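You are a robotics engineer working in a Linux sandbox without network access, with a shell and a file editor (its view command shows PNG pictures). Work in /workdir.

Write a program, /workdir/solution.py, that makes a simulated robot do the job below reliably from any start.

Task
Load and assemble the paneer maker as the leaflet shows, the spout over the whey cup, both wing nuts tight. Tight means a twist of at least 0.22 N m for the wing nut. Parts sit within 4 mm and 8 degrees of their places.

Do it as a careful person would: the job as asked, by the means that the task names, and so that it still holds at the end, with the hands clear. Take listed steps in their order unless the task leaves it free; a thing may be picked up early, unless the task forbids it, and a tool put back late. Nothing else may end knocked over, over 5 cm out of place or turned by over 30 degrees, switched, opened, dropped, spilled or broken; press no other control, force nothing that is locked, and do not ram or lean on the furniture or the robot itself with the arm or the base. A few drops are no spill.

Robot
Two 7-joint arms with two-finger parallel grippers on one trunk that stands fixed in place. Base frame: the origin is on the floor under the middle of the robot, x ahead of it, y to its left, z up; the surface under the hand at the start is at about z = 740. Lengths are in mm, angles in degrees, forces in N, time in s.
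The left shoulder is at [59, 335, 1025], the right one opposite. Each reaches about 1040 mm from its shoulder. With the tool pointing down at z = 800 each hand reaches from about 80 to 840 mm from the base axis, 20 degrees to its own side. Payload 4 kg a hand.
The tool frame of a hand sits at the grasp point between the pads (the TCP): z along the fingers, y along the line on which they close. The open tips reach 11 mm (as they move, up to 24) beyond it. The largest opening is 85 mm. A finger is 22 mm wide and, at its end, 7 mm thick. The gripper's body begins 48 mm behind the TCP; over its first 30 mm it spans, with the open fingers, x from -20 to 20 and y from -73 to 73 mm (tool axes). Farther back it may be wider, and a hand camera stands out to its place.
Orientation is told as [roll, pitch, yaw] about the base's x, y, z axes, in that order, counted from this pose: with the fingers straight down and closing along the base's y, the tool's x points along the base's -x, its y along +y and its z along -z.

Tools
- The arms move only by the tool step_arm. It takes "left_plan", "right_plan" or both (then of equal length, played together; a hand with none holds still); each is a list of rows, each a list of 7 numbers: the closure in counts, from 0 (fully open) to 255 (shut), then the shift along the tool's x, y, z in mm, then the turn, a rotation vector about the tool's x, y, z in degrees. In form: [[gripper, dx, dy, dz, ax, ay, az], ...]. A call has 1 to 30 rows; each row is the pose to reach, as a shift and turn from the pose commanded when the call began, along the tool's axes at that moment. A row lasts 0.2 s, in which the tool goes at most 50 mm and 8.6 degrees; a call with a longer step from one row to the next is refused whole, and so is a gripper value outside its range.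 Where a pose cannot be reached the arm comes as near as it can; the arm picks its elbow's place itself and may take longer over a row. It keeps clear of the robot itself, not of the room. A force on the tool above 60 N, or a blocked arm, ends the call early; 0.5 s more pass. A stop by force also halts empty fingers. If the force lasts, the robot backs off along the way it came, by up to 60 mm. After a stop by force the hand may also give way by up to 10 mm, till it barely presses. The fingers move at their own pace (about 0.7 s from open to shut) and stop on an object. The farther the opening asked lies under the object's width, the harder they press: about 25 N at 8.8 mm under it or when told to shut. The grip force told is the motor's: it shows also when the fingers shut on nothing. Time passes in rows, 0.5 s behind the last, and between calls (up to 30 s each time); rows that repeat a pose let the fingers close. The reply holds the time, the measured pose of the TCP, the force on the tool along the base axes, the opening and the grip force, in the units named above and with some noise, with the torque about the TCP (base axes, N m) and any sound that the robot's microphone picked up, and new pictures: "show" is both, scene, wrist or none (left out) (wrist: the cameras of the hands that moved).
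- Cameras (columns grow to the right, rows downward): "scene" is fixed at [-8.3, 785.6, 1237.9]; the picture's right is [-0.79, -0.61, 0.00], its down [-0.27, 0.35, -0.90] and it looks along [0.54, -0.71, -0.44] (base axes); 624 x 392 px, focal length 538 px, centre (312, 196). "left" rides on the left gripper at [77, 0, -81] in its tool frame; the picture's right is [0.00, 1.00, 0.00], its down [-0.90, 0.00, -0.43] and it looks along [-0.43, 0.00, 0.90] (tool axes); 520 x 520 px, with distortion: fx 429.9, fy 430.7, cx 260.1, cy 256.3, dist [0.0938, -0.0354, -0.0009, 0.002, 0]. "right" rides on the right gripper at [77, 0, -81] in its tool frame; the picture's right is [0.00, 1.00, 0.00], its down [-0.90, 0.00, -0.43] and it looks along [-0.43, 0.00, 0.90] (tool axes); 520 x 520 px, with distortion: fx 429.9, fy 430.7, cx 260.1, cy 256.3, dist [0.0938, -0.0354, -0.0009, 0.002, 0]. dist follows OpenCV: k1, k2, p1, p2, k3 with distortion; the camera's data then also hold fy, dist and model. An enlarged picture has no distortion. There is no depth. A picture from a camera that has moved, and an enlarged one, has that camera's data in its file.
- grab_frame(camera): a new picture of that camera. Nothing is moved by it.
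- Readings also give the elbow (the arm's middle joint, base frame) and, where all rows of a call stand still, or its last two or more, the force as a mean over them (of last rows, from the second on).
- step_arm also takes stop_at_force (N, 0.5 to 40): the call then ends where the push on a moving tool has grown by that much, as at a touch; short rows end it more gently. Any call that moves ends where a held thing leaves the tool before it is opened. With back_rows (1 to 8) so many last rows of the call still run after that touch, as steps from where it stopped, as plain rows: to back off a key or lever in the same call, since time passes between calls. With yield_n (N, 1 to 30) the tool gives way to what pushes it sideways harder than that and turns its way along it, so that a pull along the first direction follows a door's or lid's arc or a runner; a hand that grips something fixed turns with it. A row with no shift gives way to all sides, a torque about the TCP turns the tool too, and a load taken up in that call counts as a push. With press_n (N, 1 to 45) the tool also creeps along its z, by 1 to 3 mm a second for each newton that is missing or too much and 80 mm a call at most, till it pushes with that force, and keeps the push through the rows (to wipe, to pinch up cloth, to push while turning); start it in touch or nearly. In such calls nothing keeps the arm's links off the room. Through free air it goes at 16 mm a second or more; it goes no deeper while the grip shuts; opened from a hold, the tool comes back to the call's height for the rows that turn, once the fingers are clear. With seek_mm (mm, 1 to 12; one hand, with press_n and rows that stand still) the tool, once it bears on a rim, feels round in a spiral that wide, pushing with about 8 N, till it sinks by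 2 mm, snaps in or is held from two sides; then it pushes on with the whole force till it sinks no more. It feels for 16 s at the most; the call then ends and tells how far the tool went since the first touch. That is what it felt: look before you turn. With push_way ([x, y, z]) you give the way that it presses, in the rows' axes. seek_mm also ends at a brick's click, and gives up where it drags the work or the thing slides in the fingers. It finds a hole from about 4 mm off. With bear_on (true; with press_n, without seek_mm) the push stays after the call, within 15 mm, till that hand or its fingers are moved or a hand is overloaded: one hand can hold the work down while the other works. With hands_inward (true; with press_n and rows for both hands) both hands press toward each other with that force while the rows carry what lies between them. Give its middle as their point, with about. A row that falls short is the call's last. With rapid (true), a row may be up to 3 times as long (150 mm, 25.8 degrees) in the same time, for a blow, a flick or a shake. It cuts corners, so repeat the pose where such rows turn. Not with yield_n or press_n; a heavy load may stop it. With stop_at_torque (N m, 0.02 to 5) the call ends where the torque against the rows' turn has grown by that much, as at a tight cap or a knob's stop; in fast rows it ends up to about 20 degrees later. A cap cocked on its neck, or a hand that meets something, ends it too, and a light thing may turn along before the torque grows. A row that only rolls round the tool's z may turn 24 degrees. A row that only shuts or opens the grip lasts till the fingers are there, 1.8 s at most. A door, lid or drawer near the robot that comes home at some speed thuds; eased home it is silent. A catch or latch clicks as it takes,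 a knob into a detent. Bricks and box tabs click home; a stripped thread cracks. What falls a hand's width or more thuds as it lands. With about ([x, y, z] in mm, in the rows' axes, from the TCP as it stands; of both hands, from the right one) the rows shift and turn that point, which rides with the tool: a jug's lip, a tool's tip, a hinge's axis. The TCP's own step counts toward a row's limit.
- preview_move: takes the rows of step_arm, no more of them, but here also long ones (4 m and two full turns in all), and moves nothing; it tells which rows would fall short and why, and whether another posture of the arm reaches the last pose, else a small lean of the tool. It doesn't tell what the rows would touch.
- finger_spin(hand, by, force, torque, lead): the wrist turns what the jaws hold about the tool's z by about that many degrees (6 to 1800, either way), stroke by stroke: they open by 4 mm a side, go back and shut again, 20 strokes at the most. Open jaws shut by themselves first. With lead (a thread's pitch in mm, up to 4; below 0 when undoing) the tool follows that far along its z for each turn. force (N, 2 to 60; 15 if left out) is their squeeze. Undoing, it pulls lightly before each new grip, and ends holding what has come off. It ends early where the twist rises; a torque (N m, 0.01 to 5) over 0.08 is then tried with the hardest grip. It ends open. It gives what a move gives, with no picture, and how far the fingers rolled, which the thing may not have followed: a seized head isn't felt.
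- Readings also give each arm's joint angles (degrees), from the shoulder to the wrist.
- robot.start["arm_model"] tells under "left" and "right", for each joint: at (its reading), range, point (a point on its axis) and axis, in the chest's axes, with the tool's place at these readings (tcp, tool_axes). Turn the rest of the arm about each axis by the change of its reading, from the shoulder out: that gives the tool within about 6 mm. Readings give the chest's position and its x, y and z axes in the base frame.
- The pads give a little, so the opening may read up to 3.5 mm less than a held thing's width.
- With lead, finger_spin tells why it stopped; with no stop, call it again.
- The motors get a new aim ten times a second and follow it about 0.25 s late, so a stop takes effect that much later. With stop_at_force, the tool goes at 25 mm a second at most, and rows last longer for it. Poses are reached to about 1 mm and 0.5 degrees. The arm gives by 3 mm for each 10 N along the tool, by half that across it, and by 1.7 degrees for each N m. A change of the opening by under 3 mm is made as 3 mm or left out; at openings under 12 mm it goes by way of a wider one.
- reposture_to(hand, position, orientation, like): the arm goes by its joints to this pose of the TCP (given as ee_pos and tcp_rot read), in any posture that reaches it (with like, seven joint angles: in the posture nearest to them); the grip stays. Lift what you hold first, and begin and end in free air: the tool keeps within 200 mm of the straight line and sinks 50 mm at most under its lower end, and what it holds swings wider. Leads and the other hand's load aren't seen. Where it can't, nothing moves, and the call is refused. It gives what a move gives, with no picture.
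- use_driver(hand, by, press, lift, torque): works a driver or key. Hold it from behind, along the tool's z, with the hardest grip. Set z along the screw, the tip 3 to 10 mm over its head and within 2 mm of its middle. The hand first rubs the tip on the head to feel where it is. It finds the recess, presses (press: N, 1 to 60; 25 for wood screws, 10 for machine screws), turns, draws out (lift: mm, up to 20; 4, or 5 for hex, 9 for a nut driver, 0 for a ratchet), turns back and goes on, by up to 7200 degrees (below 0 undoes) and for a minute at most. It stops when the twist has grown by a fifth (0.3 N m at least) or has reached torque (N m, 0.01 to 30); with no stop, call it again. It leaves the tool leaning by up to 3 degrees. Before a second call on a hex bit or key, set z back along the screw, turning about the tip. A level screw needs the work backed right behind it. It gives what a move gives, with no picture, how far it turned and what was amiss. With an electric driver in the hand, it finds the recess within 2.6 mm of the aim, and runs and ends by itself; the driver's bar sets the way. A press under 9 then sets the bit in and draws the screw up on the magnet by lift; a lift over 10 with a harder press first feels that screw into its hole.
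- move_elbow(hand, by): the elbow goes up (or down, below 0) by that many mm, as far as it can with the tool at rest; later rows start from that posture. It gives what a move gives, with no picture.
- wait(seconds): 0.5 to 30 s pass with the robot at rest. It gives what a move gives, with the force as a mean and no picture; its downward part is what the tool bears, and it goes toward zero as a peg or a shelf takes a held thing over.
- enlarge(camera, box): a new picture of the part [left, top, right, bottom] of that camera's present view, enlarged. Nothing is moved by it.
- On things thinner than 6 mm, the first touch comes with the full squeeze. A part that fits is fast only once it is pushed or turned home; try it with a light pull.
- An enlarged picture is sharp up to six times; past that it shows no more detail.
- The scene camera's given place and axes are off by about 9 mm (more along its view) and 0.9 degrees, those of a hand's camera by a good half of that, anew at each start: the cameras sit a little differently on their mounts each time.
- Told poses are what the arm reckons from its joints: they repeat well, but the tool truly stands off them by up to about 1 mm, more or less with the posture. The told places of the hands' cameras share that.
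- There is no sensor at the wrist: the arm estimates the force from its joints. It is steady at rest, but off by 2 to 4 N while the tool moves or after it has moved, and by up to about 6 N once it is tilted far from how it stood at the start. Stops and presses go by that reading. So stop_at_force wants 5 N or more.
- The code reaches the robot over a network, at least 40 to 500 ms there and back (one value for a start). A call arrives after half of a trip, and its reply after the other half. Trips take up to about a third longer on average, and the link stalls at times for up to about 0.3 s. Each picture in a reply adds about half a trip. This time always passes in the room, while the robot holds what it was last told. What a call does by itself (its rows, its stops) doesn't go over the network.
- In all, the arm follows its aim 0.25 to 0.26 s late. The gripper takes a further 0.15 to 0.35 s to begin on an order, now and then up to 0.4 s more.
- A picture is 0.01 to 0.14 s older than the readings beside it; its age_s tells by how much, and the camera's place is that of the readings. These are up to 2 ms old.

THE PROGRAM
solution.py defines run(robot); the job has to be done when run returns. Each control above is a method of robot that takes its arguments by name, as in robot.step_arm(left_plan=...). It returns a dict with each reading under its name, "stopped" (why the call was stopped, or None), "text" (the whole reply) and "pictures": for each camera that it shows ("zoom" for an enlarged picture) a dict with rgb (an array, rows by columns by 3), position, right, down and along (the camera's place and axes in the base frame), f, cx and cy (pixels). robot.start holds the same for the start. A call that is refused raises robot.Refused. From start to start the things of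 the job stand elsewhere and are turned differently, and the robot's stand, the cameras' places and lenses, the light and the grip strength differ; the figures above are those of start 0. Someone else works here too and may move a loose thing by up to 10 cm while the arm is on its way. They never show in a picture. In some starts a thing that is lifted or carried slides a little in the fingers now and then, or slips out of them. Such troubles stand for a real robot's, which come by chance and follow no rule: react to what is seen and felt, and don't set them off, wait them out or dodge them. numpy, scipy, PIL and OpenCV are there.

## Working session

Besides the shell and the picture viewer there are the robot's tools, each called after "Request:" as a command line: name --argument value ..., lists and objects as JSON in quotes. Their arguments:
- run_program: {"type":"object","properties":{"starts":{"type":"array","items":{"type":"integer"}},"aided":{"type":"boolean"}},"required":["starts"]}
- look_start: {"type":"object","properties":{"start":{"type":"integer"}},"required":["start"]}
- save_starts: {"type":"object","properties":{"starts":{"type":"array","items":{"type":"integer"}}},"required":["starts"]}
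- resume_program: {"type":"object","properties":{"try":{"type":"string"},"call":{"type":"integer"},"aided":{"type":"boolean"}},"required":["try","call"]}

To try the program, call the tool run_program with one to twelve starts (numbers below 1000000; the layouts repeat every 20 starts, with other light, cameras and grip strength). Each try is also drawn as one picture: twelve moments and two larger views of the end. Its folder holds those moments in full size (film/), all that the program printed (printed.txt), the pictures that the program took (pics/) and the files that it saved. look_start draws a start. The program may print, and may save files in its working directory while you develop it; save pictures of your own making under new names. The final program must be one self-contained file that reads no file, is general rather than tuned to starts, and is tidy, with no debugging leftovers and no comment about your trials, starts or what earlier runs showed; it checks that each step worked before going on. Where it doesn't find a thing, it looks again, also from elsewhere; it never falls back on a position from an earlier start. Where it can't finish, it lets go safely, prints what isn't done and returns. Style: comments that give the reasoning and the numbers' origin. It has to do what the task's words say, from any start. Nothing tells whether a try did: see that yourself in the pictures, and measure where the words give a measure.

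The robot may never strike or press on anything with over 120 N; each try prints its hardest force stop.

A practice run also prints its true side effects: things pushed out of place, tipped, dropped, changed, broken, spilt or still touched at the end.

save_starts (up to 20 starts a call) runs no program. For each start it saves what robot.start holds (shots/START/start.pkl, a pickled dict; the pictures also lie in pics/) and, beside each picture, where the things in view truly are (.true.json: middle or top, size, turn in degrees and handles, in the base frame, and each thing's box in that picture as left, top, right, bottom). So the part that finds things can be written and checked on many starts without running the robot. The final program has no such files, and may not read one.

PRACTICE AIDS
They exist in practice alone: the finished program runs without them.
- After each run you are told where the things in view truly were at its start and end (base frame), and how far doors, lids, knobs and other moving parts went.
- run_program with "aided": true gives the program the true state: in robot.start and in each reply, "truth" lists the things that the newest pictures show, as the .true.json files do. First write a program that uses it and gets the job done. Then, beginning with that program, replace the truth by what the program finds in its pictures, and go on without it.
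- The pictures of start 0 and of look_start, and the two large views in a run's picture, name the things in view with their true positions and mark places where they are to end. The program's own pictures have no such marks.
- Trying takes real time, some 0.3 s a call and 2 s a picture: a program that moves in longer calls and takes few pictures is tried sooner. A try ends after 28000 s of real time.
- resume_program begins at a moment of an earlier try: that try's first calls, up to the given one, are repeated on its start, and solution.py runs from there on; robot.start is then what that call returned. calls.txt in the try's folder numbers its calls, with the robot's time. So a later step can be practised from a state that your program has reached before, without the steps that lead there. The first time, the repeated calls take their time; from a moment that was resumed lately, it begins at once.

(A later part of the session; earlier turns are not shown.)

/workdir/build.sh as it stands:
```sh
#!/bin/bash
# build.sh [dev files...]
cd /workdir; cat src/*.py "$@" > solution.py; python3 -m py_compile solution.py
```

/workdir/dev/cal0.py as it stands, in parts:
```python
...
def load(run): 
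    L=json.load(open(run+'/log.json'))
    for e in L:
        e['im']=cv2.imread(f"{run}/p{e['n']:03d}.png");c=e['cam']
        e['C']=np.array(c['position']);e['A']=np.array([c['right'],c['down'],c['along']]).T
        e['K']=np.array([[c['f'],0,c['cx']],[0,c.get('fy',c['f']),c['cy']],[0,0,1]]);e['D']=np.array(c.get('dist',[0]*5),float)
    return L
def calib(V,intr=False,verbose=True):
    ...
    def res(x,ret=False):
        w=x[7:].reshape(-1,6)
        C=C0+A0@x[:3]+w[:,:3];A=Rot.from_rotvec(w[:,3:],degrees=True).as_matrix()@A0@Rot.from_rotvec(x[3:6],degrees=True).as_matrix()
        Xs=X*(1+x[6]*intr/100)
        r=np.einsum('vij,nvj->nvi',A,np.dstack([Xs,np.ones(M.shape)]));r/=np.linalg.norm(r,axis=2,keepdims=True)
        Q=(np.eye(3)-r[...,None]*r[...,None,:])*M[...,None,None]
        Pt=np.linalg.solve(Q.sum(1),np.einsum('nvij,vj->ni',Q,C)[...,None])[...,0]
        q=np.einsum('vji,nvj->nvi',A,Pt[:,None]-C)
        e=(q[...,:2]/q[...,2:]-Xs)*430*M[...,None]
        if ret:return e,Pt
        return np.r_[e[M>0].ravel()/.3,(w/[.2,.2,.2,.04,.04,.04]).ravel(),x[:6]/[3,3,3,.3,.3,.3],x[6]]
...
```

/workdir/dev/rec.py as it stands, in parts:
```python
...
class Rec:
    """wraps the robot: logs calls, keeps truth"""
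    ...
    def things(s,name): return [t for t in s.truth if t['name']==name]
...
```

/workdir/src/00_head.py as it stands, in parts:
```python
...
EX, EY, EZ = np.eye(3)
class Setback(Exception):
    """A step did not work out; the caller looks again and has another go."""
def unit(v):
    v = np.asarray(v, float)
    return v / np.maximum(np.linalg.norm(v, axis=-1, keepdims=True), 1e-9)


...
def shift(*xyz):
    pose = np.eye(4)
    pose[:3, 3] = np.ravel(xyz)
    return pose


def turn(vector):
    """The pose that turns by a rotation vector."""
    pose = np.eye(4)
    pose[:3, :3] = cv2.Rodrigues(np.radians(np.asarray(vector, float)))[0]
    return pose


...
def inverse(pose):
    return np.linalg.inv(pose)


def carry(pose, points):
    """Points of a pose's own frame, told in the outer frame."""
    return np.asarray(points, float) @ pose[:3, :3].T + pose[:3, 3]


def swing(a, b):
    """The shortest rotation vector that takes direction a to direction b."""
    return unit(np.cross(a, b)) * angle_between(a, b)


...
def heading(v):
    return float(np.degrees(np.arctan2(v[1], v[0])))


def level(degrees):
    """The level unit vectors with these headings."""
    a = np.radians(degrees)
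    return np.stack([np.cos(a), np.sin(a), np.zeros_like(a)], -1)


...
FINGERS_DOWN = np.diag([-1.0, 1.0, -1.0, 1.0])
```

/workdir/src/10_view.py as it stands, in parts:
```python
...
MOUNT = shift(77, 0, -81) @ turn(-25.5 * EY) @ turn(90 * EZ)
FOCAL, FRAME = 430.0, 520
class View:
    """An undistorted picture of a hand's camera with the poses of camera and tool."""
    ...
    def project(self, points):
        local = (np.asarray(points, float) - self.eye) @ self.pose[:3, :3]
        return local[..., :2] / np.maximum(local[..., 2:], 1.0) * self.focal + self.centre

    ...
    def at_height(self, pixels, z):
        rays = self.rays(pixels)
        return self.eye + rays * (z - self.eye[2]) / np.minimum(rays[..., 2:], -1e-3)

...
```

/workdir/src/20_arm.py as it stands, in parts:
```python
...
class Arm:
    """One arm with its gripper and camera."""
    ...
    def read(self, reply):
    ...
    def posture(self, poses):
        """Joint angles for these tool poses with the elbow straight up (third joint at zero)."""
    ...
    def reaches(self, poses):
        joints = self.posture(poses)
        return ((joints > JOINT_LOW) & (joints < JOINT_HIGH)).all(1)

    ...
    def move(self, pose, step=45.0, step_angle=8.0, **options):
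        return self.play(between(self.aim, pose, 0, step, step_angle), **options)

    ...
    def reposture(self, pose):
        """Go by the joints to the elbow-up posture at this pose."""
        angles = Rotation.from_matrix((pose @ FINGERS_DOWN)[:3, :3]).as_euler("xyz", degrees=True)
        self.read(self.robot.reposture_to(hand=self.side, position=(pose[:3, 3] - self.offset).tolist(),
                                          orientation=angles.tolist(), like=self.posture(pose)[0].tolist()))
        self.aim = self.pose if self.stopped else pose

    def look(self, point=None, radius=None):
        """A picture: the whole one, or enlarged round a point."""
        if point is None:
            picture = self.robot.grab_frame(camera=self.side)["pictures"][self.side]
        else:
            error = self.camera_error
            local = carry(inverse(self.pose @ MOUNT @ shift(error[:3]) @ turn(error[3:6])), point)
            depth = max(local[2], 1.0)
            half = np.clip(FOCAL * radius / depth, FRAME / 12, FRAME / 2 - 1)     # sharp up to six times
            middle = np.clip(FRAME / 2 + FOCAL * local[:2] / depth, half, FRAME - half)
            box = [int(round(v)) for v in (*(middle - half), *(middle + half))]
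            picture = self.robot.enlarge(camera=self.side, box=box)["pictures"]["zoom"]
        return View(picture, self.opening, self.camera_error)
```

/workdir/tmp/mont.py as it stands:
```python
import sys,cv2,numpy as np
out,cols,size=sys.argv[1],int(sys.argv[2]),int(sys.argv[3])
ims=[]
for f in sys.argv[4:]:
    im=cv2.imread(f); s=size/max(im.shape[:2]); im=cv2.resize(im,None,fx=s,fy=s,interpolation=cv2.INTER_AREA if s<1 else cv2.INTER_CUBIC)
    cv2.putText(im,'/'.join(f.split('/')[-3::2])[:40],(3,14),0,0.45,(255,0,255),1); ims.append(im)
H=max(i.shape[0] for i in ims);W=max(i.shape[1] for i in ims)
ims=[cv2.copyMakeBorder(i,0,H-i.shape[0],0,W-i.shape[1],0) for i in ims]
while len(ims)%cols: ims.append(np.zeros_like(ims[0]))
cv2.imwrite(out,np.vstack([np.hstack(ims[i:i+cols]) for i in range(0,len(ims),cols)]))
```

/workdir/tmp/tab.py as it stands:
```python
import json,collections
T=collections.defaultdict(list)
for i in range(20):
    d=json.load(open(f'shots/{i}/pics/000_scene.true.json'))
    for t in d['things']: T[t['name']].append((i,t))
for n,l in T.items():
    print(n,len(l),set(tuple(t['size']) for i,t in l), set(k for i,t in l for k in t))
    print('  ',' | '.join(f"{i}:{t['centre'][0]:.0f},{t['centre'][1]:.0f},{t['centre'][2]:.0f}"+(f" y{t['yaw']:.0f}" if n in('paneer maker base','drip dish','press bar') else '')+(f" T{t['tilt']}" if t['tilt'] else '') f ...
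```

```bash
cd /workdir; head -6 runs/005_start4/printed.txt; grep -n repost runs/005_start4/calls_full.txt | cut -c1-900 | head -2; cat > dev/lib.py <<'E'
import glob,pickle,os,re,sys,json,time
exec(''.join(open(f).read() for f in sorted(glob.glob('/workdir/src/*.py'))))
np.set_printoptions(suppress=True,precision=2,linewidth=170)
def records(run):
    out=[]
    with open(run+'/views.pkl','rb') as f:
        while True:
            try: out.append(pickle.load(f))
            except EOFError: break
    files=[f for f in sorted(glob.glob(run+'/pics/*.png'),key=lambda f:int(os.path.basename(f).split('_')[0])) if not os.path.basename(f).startswith('000')]
    if len(files)!=len(out): print('count',len(files),len(out))
    for r,f in zip(out,files): r['file']=f
    return out
def view_of(r,err=None):
    v=View(dict(r['pic'],rgb=cv2.imread(r['file'])[:,:,::-1]),r['w'],np.zeros(7) if err is None else err);v.rec=r;return v
E
cat > tmp/z.py <<'E'
exec(open('dev/lib.py').read())
R=records('runs/005_start4');V=[view_of(r) for r in R]
full=V[5]
for z in V[6:9]:
    H=np.diag([*full.focal,1.]);H[:2,2]=full.centre;K=np.diag([*z.focal,1.]);K[:2,2]=z.centre
    M=H@full.pose[:3,:3].T@z.pose[:3,:3]@np.linalg.inv(K)
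    w=cv2.warpPerspective(full.rgb,M,(520,520),flags=cv2.INTER_CUBIC|cv2.WARP_INVERSE_MAP)
    k=z.focal[0]/430
    a=cv2.GaussianBlur(cv2.cvtColor(z.rgb,cv2.COLOR_RGB2GRAY).astype('f4'),(0,0),k*.9);b=cv2.cvtColor(w,cv2.COLOR_RGB2GRAY).astype('f4')
    cc,W=cv2.findTransformECC(a,b,np.eye(2,3,dtype='f4'),cv2.MOTION_AFFINE)
    print(k,cc,(W@[260,260,1]-260)/k,(W[:,:2]-np.eye(2)).ravel()*100,full.project(z.at_height([260,260],750)))
E
python3 tmp/z.py
```

```text
[[-0.    3.64  0.   91.    0.   85.36 90.  ]]
repost 6.3 [-0.5 -0.2 -0.3] [ 0.1 -0.2  0.2] [ 0.7  3.5  0.7 91.2  0.2 85.2 90.3] [ 0.8 -0.2  1.2] None
wait 7.6 [-0.5 -0.2 -0.1] [ 0.1 -0.2  0.3] [ 0.7  3.4  0.7 91.2  0.2 85.2 90.3] [ 0.9 -0.2  1.1] None
[[-0.    3.64  0.   91.    0.   85.36 90.  ]]
repost 11.2 [-0.1 -0.2 -0.4] [-0.1  0.1  0. ] [-2.9  3.6 -2.8 91.   0.1 85.3 90.1] [ 1.1  0.6 -2. ] None
wait 12.7 [ 0.1  0.  -0.5] [-0.1  0.1 -0.1] [-2.9  3.7 -2.8 91.   0.1 85.3 90.2] [ 0.9  0.8 -2. ] None
1:## 1 reposture_to {'hand': 'left', 'position': [400.0, 330.0, 1110.0], 'orientation': [0.0, 0.0, 90.0], 'like': [-0.0, 3.6422714215106935, 0.0, 91.00226579655765, 0.0, 85.35546278193165, 90.00000000000001]} => t: 6.3 | ee_pos: [399.5, 329.8, 1109.7] | tcp_rot: [-0.1, -0.2, 89.8] | wrist_force: [0.8, -0.2, 1.2] | ft_torque: [0.0, 0.22, 0.06] | gripper_width: 85.2 | gripper_force: 0.1 | joint angles: [0.7, 3.5, 0.7, 91.2, 0.2, 85.2, 90.3]
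3:## 3 reposture_to {'hand': 'right', 'position': [400.0, -330.0, 1110.0], 'orientation': [0.0, 0.0, -90.0], 'like': [-0.0, 3.6422714215106935, 0.0, 91.00226579655765, 0.0, 85.35546278193165, 90.00000000000001]} => t: 11.2 | ee_pos: [399.9, -330.2, 1109.6] | tcp_rot: [0.1, 0.1, -90.0] | wrist_force: [1.1, 0.6, -2.0] | ft_torque: [-0.21, 0.08, 0.05] | gripper_width: 85.2 | gripper_force: 0.0 | joint angles: [-2.9, 3.6, -2.8, 91.0, 0.1, 85.3, 90.1]
3.8069767441860467 0.9794147643784021 [-0.2  -0.15] [0.29 0.07 0.09 0.21] [258.43 152.88]
6.02093023255814 0.9872597206299528 [-0.25 -0.29] [0.41 0.08 0.07 0.18] [151.33 206.85]
6.203953488372092 0.8250009900119103 [-0.22  0.14] [-0.43 -0.09  0.75  0.47] [81.38 94.45]
```

```bash
cd /workdir; python3 -c "
import pickle,numpy as np
for s,uv in ((1,(490,152)),(4,(470,157)),(7,(492,180)),(16,(446,149)),(0,(293,96)),(3,(471,186)),(3,(193,378)),(2,(607,226)),(14,(473,147))):
    P=pickle.load(open(f'shots/{s}/start.pkl','rb'))['pictures']['scene']
    r=P['along']+P['right']*(uv[0]-P['cx'])/P['f']+P['down']*(uv[1]-P['cy'])/P['f']
    print(s,(P['position']+r*(740-P['position'][2])/r[2]).round())
"
```

```text
1 [ 253. -572.  740.]
4 [ 504. -628.  740.]
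7 [ 449. -578.  740.]
16 [ 392. -594.  740.]
0 [1104. -566.  740.]
3 [ 423. -695.  740.]
3 [407. 558. 740.]
2 [ 334. -668.  740.]
14 [ 365. -700.  740.]
```

```bash
cd /workdir; python3 - <<'E'
import re
s=open('src/20_arm.py').read()
i=s.index('    def look(')
s=s[:i]+'''    def look(self, point=None, radius=None):
        """A picture, whole or round a point. Always an enlarged one, as these have no distortion."""
        box = [0, 0, FRAME, FRAME]
        if point is not None:
            error = self.camera_error
            local = carry(inverse(self.pose @ MOUNT @ shift(error[:3]) @ turn(error[3:6])), point)
            depth = max(local[2], 1.0)
            half = np.clip(FOCAL * radius / depth, FRAME / 12, FRAME / 2)     # sharp up to six times
            middle = np.clip(FRAME / 2 + FOCAL * local[:2] / depth, half, FRAME - half)
            box = [int(round(v)) for v in (*(middle - half), *(middle + half))]
        picture = self.robot.enlarge(camera=self.side, box=box)["pictures"]["zoom"]
        return View(picture, self.opening, self.camera_error)

'''
open('src/20_arm.py','w').write(s)
E
cat > src/30_calib.py <<'E'

# ---------------------------------------------------------------- calibration

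CLEAR_HEIGHT = 1060.0     # TCP height that clears posts (212 over the table) and leaflet (275)


def aimed_at(target, direction, distance, roll):
    """The tool pose whose camera looks at the target along a direction."""
    camera = turn(swing(-EZ, direction)) @ turn(roll * EZ) @ FINGERS_DOWN @ turn(90 * EZ)
    camera[:3, 3] = target - distance * unit(direction)
    return camera @ inverse(MOUNT)


def match_features(views, least):
    """Image directions (points, views, 2) of the features that at least so many views share; NaN: unseen."""
    sift, matcher = cv2.SIFT_create(1200, enable_precise_upscale=True), cv2.BFMatcher()
    pixels, marks = [], []
    for view in views:
        keys, described = sift.detectAndCompute(cv2.cvtColor(view.rgb, cv2.COLOR_RGB2GRAY), None)
        pixels.append(np.array([key.pt for key in keys]))
        marks.append(described)
    tracks = {}
    for i, j in itertools.combinations(range(len(views)), 2):
        if min(len(pixels[i]), len(pixels[j])) < 2:
            continue
        for best, second in matcher.knnMatch(marks[i], marks[j], k=2):
            if best.distance > 0.7 * second.distance:
                continue
            a, b = (i, best.queryIdx), (j, best.trainIdx)
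            across = unit(np.cross(views[i].rays(pixels[i][a[1]]), views[j].rays(pixels[j][b[1]])))
            if abs(across @ (views[i].eye - views[j].eye)) < 25:     # true rays pass close by each other
                joined = tracks.get(a, frozenset([a])) | tracks.get(b, frozenset([b]))
                tracks.update(dict.fromkeys(joined, joined))
    tracks = [t for t in set(tracks.values()) if len(t) == len(dict(t)) >= least]
    seen = np.full((len(tracks), len(views), 2), np.nan)
    for row, track in zip(seen, tracks):
        for i, k in track:
            row[i] = (pixels[i][k] - views[i].centre) / views[i].told_focal
    return seen


def adjust_camera(views, least=3, focal=1e-3):
    """Bundle adjustment. Returns the error of the camera's told place, and the features' places."""
    seen = match_features(views, least)
    told = np.array([view.told for view in views])
    # The mount is off by some 5 mm and 0.5 degrees; single poses by a twentieth of that.
    spread = np.r_[[5.0] * 3, [0.5] * 3, focal, ([0.2] * 3 + [0.03] * 3) * len(views)]

    def misses(x):
        shown = ~np.isnan(seen[..., 0])
        cameras = told @ np.array([shift(e[:3]) @ turn(e[3:]) for e in x[:6] + x[7:].reshape(-1, 6)])
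        axes, eyes = cameras[:, :3, :3], cameras[:, :3, 3]
        flat = np.nan_to_num(seen) / (1 + x[6] / 100)
        rays = unit(np.einsum("vij,nvj->nvi", axes, np.dstack([flat, np.ones(shown.shape)])))
        across = (np.eye(3) - rays[..., None] * rays[..., None, :]) * shown[..., None, None]
        points = np.linalg.solve(across.sum(1) + 1e-9 * np.eye(3), np.einsum("nvij,vj->ni", across, eyes)[..., None])[..., 0]
        local = np.einsum("vji,nvj->nvi", axes, points[:, None] - eyes)
        return FOCAL * (local[..., :2] / local[..., 2:] - flat) * shown[..., None], points

    x = np.zeros(len(spread))
    for limit in (30, 3, 1, 0.6):      # pixels; good features miss by 0.2
        if len(seen) >= 20:
            seen = seen[np.abs(misses(x)[0]).max((1, 2)) < limit]
        if len(seen) < 20:
            raise Setback("too few features to calibrate the camera")
        shown = ~np.isnan(seen)
        x = least_squares(lambda x: np.r_[misses(x)[0][shown] / 0.3, x / spread], x,
                          x_scale=spread, loss="soft_l1", f_scale=3, max_nfev=12).x
    return x[:7], misses(x)[1]


def calibration_poses(arm, target, count):
    """Reachable poses high over the work that look at the target in the most different ways."""
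    outward = heading(target - arm.shoulder * [1, 0.5, 1])
    poses = np.array([aimed_at(target, level(outward + side) - np.tan(np.radians(down)) * EZ, distance, roll)
                      for side, down, distance, roll in itertools.product(
                          (-36, -18, 0, 18, 36), (30, 45, 60), (380, 460), range(0, 360, 20))])
    joints = arm.posture(poses)
    poses = poses[arm.reaches(poses) & (poses[:, 2, 3] > CLEAR_HEIGHT) & (np.abs(joints[:, 4]) < 100)
                  & (arm.sign * poses[:, 1, 3] > -150)]
    if len(poses) < count:
        raise Setback("the leaflet is out of sight")
    apart = np.linalg.norm(poses[:, None, :3, :3] - poses[None, :, :3, :3], axis=(2, 3))
    apart += np.linalg.norm(poses[:, None, :3, 3] - poses[None, :, :3, 3], axis=2) / 200
    chosen = [int(apart.sum(1).argmax())]
    while len(chosen) < count:
        chosen.append(int(apart[chosen].min(0).argmax()))
    return sorted(poses[chosen], key=lambda pose: arm.posture(pose)[0, 6])


def calibrate(arm):
    """Find how the camera sits on the hand, from the leaflet's print. Returns points of the leaflet."""
    # Two looks across the table show roughly where the leaflet stands.
    views = []
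    for y in (190, 90):
        arm.reposture(shift(520, arm.sign * y, 1120) @ turn(-arm.sign * y / 10 * EZ) @ turn(-25 * EY) @ FINGERS_DOWN @ turn(-arm.sign * 30 * EZ))
        views.append(arm.look())
    target = np.median(adjust_camera(views, 2)[1], 0)
    for pose in calibration_poses(arm, target, 6)[::-1]:
        arm.reposture(pose)
        views.append(arm.look())
    arm.camera_error, points = adjust_camera(views)
    return points


def parking(arm):
    return shift(310, arm.sign * 400, 1100) @ turn(180 * EZ) @ FINGERS_DOWN

E
cat > dev/t2.py <<'E'
def run(robot):
    import sys
    sys.stdout=open('out.txt','w',buffering=1)
    robot=Rec(robot)
    L,R=Arm(robot,'left'),Arm(robot,'right')
    B=np.array(robot.things('paneer maker base')[0]['centre'])
    for A in (L,R):
        P=A.aim.copy();P[2,3]=1120;A.move(P);A.reposture(parking(A))
    for A in (L,R):
        robot.tag='cal'
        t=time.process_time();P=calibrate(A);print(A.side,A.camera_error,len(P),np.median(P,0),time.process_time()-t,robot.t)
        robot.tag='survey'
        for x,y in ((640,120),(420,120),(420,380),(640,380)):
            A.reposture(aimed_at(np.array([x,y*A.sign,750.]),-EZ,440,180));A.look()
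        if A is R:
            robot.tag='zoomtest';A.look([600,-300,750],60);A.look([550,-200,750],40)
        robot.tag='base'
        out=heading(B-A.shoulder)
        for side in (-25,25):
            for down in (55,45,35):
                c=[aimed_at(B,level(out+side)-np.tan(np.radians(down))*EZ,420,r) for r in range(0,360,15)]
                c=[p for p in c if A.reaches(p)[0] and p[2,3]>1060]
                if c:
                    p=min(c,key=lambda p:p[2,2]);A.reposture(p);A.look(B,170);break
        A.reposture(parking(A))
E
./build.sh dev/rec.py dev/t2.py
```

```text
(no output)
```

Request:
run_program --starts '[0,6]' --aided true

```text
start 0: the program ran to its end; ended at 227 s after 64 calls; force stops 0; side effects: none; picture: runs/006_start0/film.png
truly, at the start (base frame, mm): paneer maker base middle [468.0, 32.0, 846.0], turned 169.0 degrees; drip dish middle [606.0, 411.0, 759.0], turned -40.0 degrees; whey cup middle [344.0, -166.0, 762.0], turned 71.0 degrees; drain disc middle [378.0, 370.0, 754.0], turned 103.0 degrees; cake of curd middle [474.0, 343.0, 758.0], turned -72.0 degrees; drain disc middle [474.0, 450.0, 754.0], turned -84.0 degrees; cake of curd middle [369.0, 218.0, 758.0], turned 9.0 degrees; cheese hoop middle [561.0, 238.0, 781.0], turned 23.0 degrees; follower middle [451.0, 232.0, 768.0], turned 13.0 degrees; press bar middle [580.0, -236.0, 757.0], turned -76.0 degrees; spring seat middle [319.0, -354.0, 750.0], turned 89.0 degrees; press spring middle [399.0, -175.0, 765.0], turned 130.0 degrees; thick washer middle [477.0, -172.0, 752.0], turned 149.0 degrees; spring seat middle [464.0, -231.0, 754.0], turned -19.0 degrees; press spring middle [512.0, -289.0, 765.0], turned 164.0 degrees; thick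 washer middle [510.0, -348.0, 752.0], turned -173.0 degrees
truly, at the end (base frame, mm): paneer maker base middle [468.0, 32.0, 846.0], turned 169.0 degrees; drip dish middle [606.0, 411.0, 759.0], turned -40.0 degrees; whey cup middle [344.0, -166.0, 762.0], turned 71.0 degrees; drain disc middle [378.0, 370.0, 754.0], turned 103.0 degrees; cake of curd middle [474.0, 343.0, 758.0], turned -72.0 degrees; drain disc middle [474.0, 450.0, 754.0], turned -84.0 degrees; cake of curd middle [369.0, 218.0, 758.0], turned 9.0 degrees; cheese hoop middle [561.0, 238.0, 781.0], turned 23.0 degrees; follower middle [451.0, 232.0, 768.0], turned 13.0 degrees; press bar middle [580.0, -236.0, 757.0], turned -76.0 degrees; spring seat middle [319.0, -354.0, 750.0], turned 89.0 degrees; press spring middle [399.0, -175.0, 765.0], turned 130.0 degrees; thick washer middle [477.0, -172.0, 752.0], turned 149.0 degrees; spring seat middle [464.0, -231.0, 754.0], turned -19.0 degrees; press spring middle [512.0, -289.0, 765.0], turned 164.0 degrees; thick washer middle [510.0, -348.0, 752.0], turned -173.0 degrees

start 6: the program ran to its end; ended at 200 s after 64 calls; force stops 0; side effects: none; picture: runs/006_start6/film.png
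truly, at the start (base frame, mm): paneer maker base middle [693.0, -137.0, 846.0], turned 16.0 degrees; drip dish middle [740.0, 309.0, 758.0], turned -171.0 degrees; whey cup middle [697.0, -496.0, 762.0], turned -88.0 degrees; drain disc middle [824.0, 165.0, 750.0], turned -165.0 degrees; cake of curd middle [637.0, 311.0, 755.0], turned 80.0 degrees; drain disc middle [563.0, 165.0, 754.0], turned -85.0 degrees; cake of curd middle [669.0, 63.0, 758.0], turned -3.0 degrees; cheese hoop middle [812.0, 58.0, 777.0], turned -109.0 degrees; follower middle [516.0, 64.0, 764.0], turned 164.0 degrees; press bar middle [790.0, -470.0, 757.0], turned 89.0 degrees; spring seat middle [724.0, -351.0, 754.0], turned 82.0 degrees; press spring middle [651.0, -449.0, 765.0], turned 64.0 degrees; thick washer middle [657.0, -362.0, 752.0], turned -178.0 degrees; spring seat middle [714.0, -411.0, 754.0], turned 12.0 degrees; press spring middle [508.0, -434.0, 748.0], turned -82.0 degrees; thick washer middle [576.0, -334.0, 752.0], turned -4.0 degrees
truly, at the end (base frame, mm): paneer maker base middle [693.0, -137.0, 846.0], turned 16.0 degrees; drip dish middle [740.0, 309.0, 758.0], turned -171.0 degrees; whey cup middle [697.0, -496.0, 762.0], turned -88.0 degrees; drain disc middle [824.0, 165.0, 750.0], turned -165.0 degrees; cake of curd middle [637.0, 311.0, 755.0], turned 80.0 degrees; drain disc middle [563.0, 165.0, 754.0], turned -85.0 degrees; cake of curd middle [669.0, 63.0, 758.0], turned -3.0 degrees; cheese hoop middle [812.0, 58.0, 777.0], turned -109.0 degrees; follower middle [516.0, 64.0, 764.0], turned 164.0 degrees; spring seat middle [724.0, -351.0, 754.0], turned 82.0 degrees; press spring middle [651.0, -449.0, 765.0], turned 64.0 degrees;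 thick washer middle [657.0, -362.0, 752.0], turned -178.0 degrees; spring seat middle [714.0, -411.0, 754.0], turned 12.0 degrees; press spring middle [508.0, -434.0, 748.0], turned -82.0 degrees; thick washer middle [576.0, -334.0, 752.0], turned -4.0 degrees; wing nut middle [547.0, -380.0, 758.0], turned 130.0 degrees
```

```bash
cd /workdir; cat runs/00[67]*/out.txt
```

```text
left [ 1.8  -1.2  -7.37  0.09  0.03 -0.32  0.  ] 356 [784.43 155.95 900.54] 4.284279649 67.5
right [-0.95 -0.97  5.14  0.21 -0.32 -0.36  0.  ] 357 [770.04  62.79 868.5 ] 3.6735397140000003 169.0
left [ 0.78  5.52 -4.38  0.15  0.1  -0.64  0.  ] 442 [959.32 -36.4  890.19] 5.047067476 60.2
right [ 1.24 -0.46  7.76  0.48 -0.21  0.06  0.  ] 434 [960.85 -95.69 892.55] 5.036725322 148.1
```

```bash
cd /workdir
cat > tmp/z.py <<'E'
exec(open('dev/lib.py').read())
for run in ('runs/006_start0','runs/006_start6'):
  R=records(run);i=[r['tag'] for r in R].index('zoomtest');V=[view_of(r) for r in R[i-1:i+2]]
  full=V[0];print(full.focal,full.centre,R[i-1]['pic'].keys())
  for z in V[1:]:
    H=np.diag([*full.focal,1.]);H[:2,2]=full.centre;K=np.diag([*z.focal,1.]);K[:2,2]=z.centre
    M=H@full.pose[:3,:3].T@z.pose[:3,:3]@np.linalg.inv(K)
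    w=cv2.warpPerspective(full.rgb,M,(520,520),flags=cv2.INTER_CUBIC|cv2.WARP_INVERSE_MAP)
    k=z.focal[0]/430
    a=cv2.GaussianBlur(cv2.cvtColor(z.rgb,cv2.COLOR_RGB2GRAY).astype('f4'),(0,0),k*.9);b=cv2.cvtColor(w,cv2.COLOR_RGB2GRAY).astype('f4')
    cc,W=cv2.findTransformECC(a,b,np.eye(2,3,dtype='f4'),cv2.MOTION_AFFINE)
    print(k,cc,(W@[260,260,1]-260)/k,(W[:,:2]-np.eye(2)).ravel()*100,full.project(z.at_height([260,260],750)))
E
python3 tmp/z.py; ls runs/006_start6/pics/*zoom.png | wc -l;  python3 tmp/mont.py tmp/m.png 8 230 runs/006_start6/pics/*zoom.png
```

```text
[442. 442.] [260.9 256. ] dict_keys(['position', 'right', 'down', 'along', 'f', 'cx', 'cy', 'age_s'])
4.396279069767442 0.987568139598025 [-0.21 -0.  ] [ 0.35 -0.11 -0.35 -0.01] [182.66 302.19]
6.060232558139535 0.995376766883371 [-0.47 -0.08] [-0.8  -0.02  0.14 -0.19] [ 83.34 351.38]
[442. 442.] [260.9 256. ] dict_keys(['position', 'right', 'down', 'along', 'f', 'cx', 'cy', 'age_s'])
4.396279069767442 0.9880689606339059 [-0.4   0.01] [0.24 0.05 0.07 0.27] [180.69 304.95]
6.133953488372093 0.9968760798489907 [-0.53  0.44] [-0.66 -0.38 -1.21 -0.35] [ 80.98 354.65]
30
```

View /workdir/tmp/m.png

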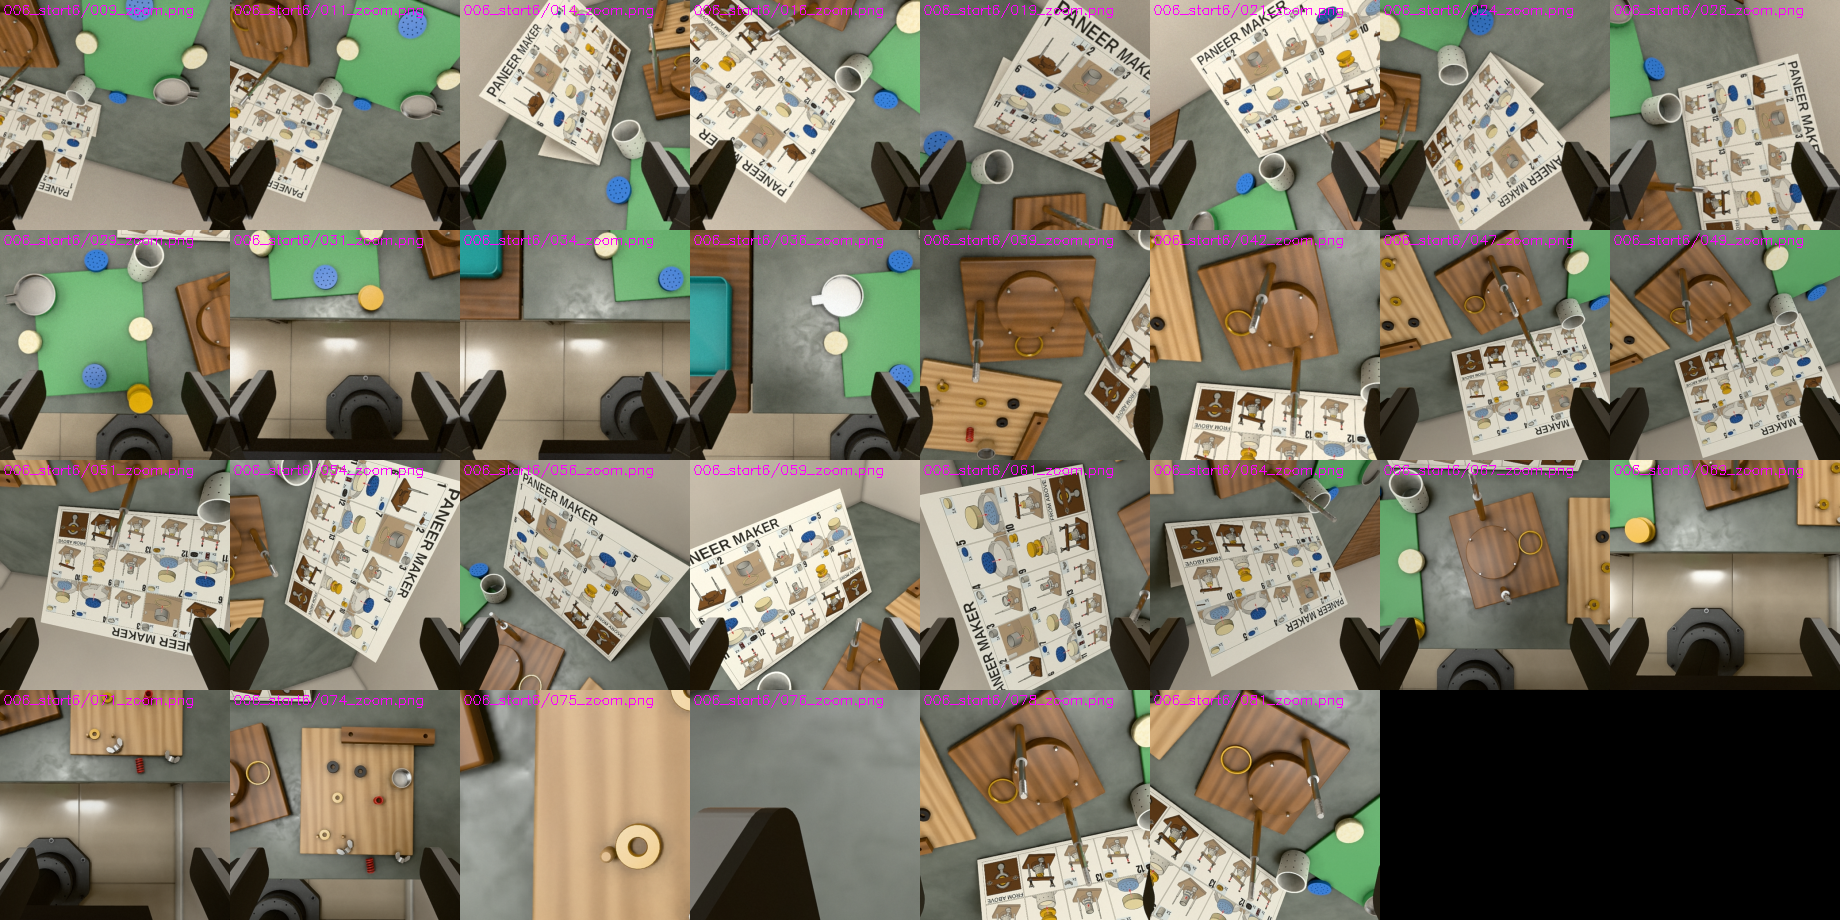

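```bash
cd /workdir; python3 - <<'E'
s=open('dev/t2.py').read()
s=s.replace("""        if A is R:
            robot.tag='zoomtest';A.look([600,-300,750],60);A.look([550,-200,750],40)
""","")
s=s.replace("""        robot.tag='survey'
""","""        if abs(B[0]-418)<1:
            robot.tag='zoomtest';robot.wait(seconds=2);A.look()
            for b in ([200,200,300,300],[100,100,187,187],[330,120,417,207],[150,150,371,371],[130,270,217,357]): robot.enlarge(camera=A.side,box=b)
        robot.tag='survey'
""")
open('dev/t2.py','w').write(s)
E
./build.sh dev/rec.py dev/t2.py
```

```text
(no output)
```

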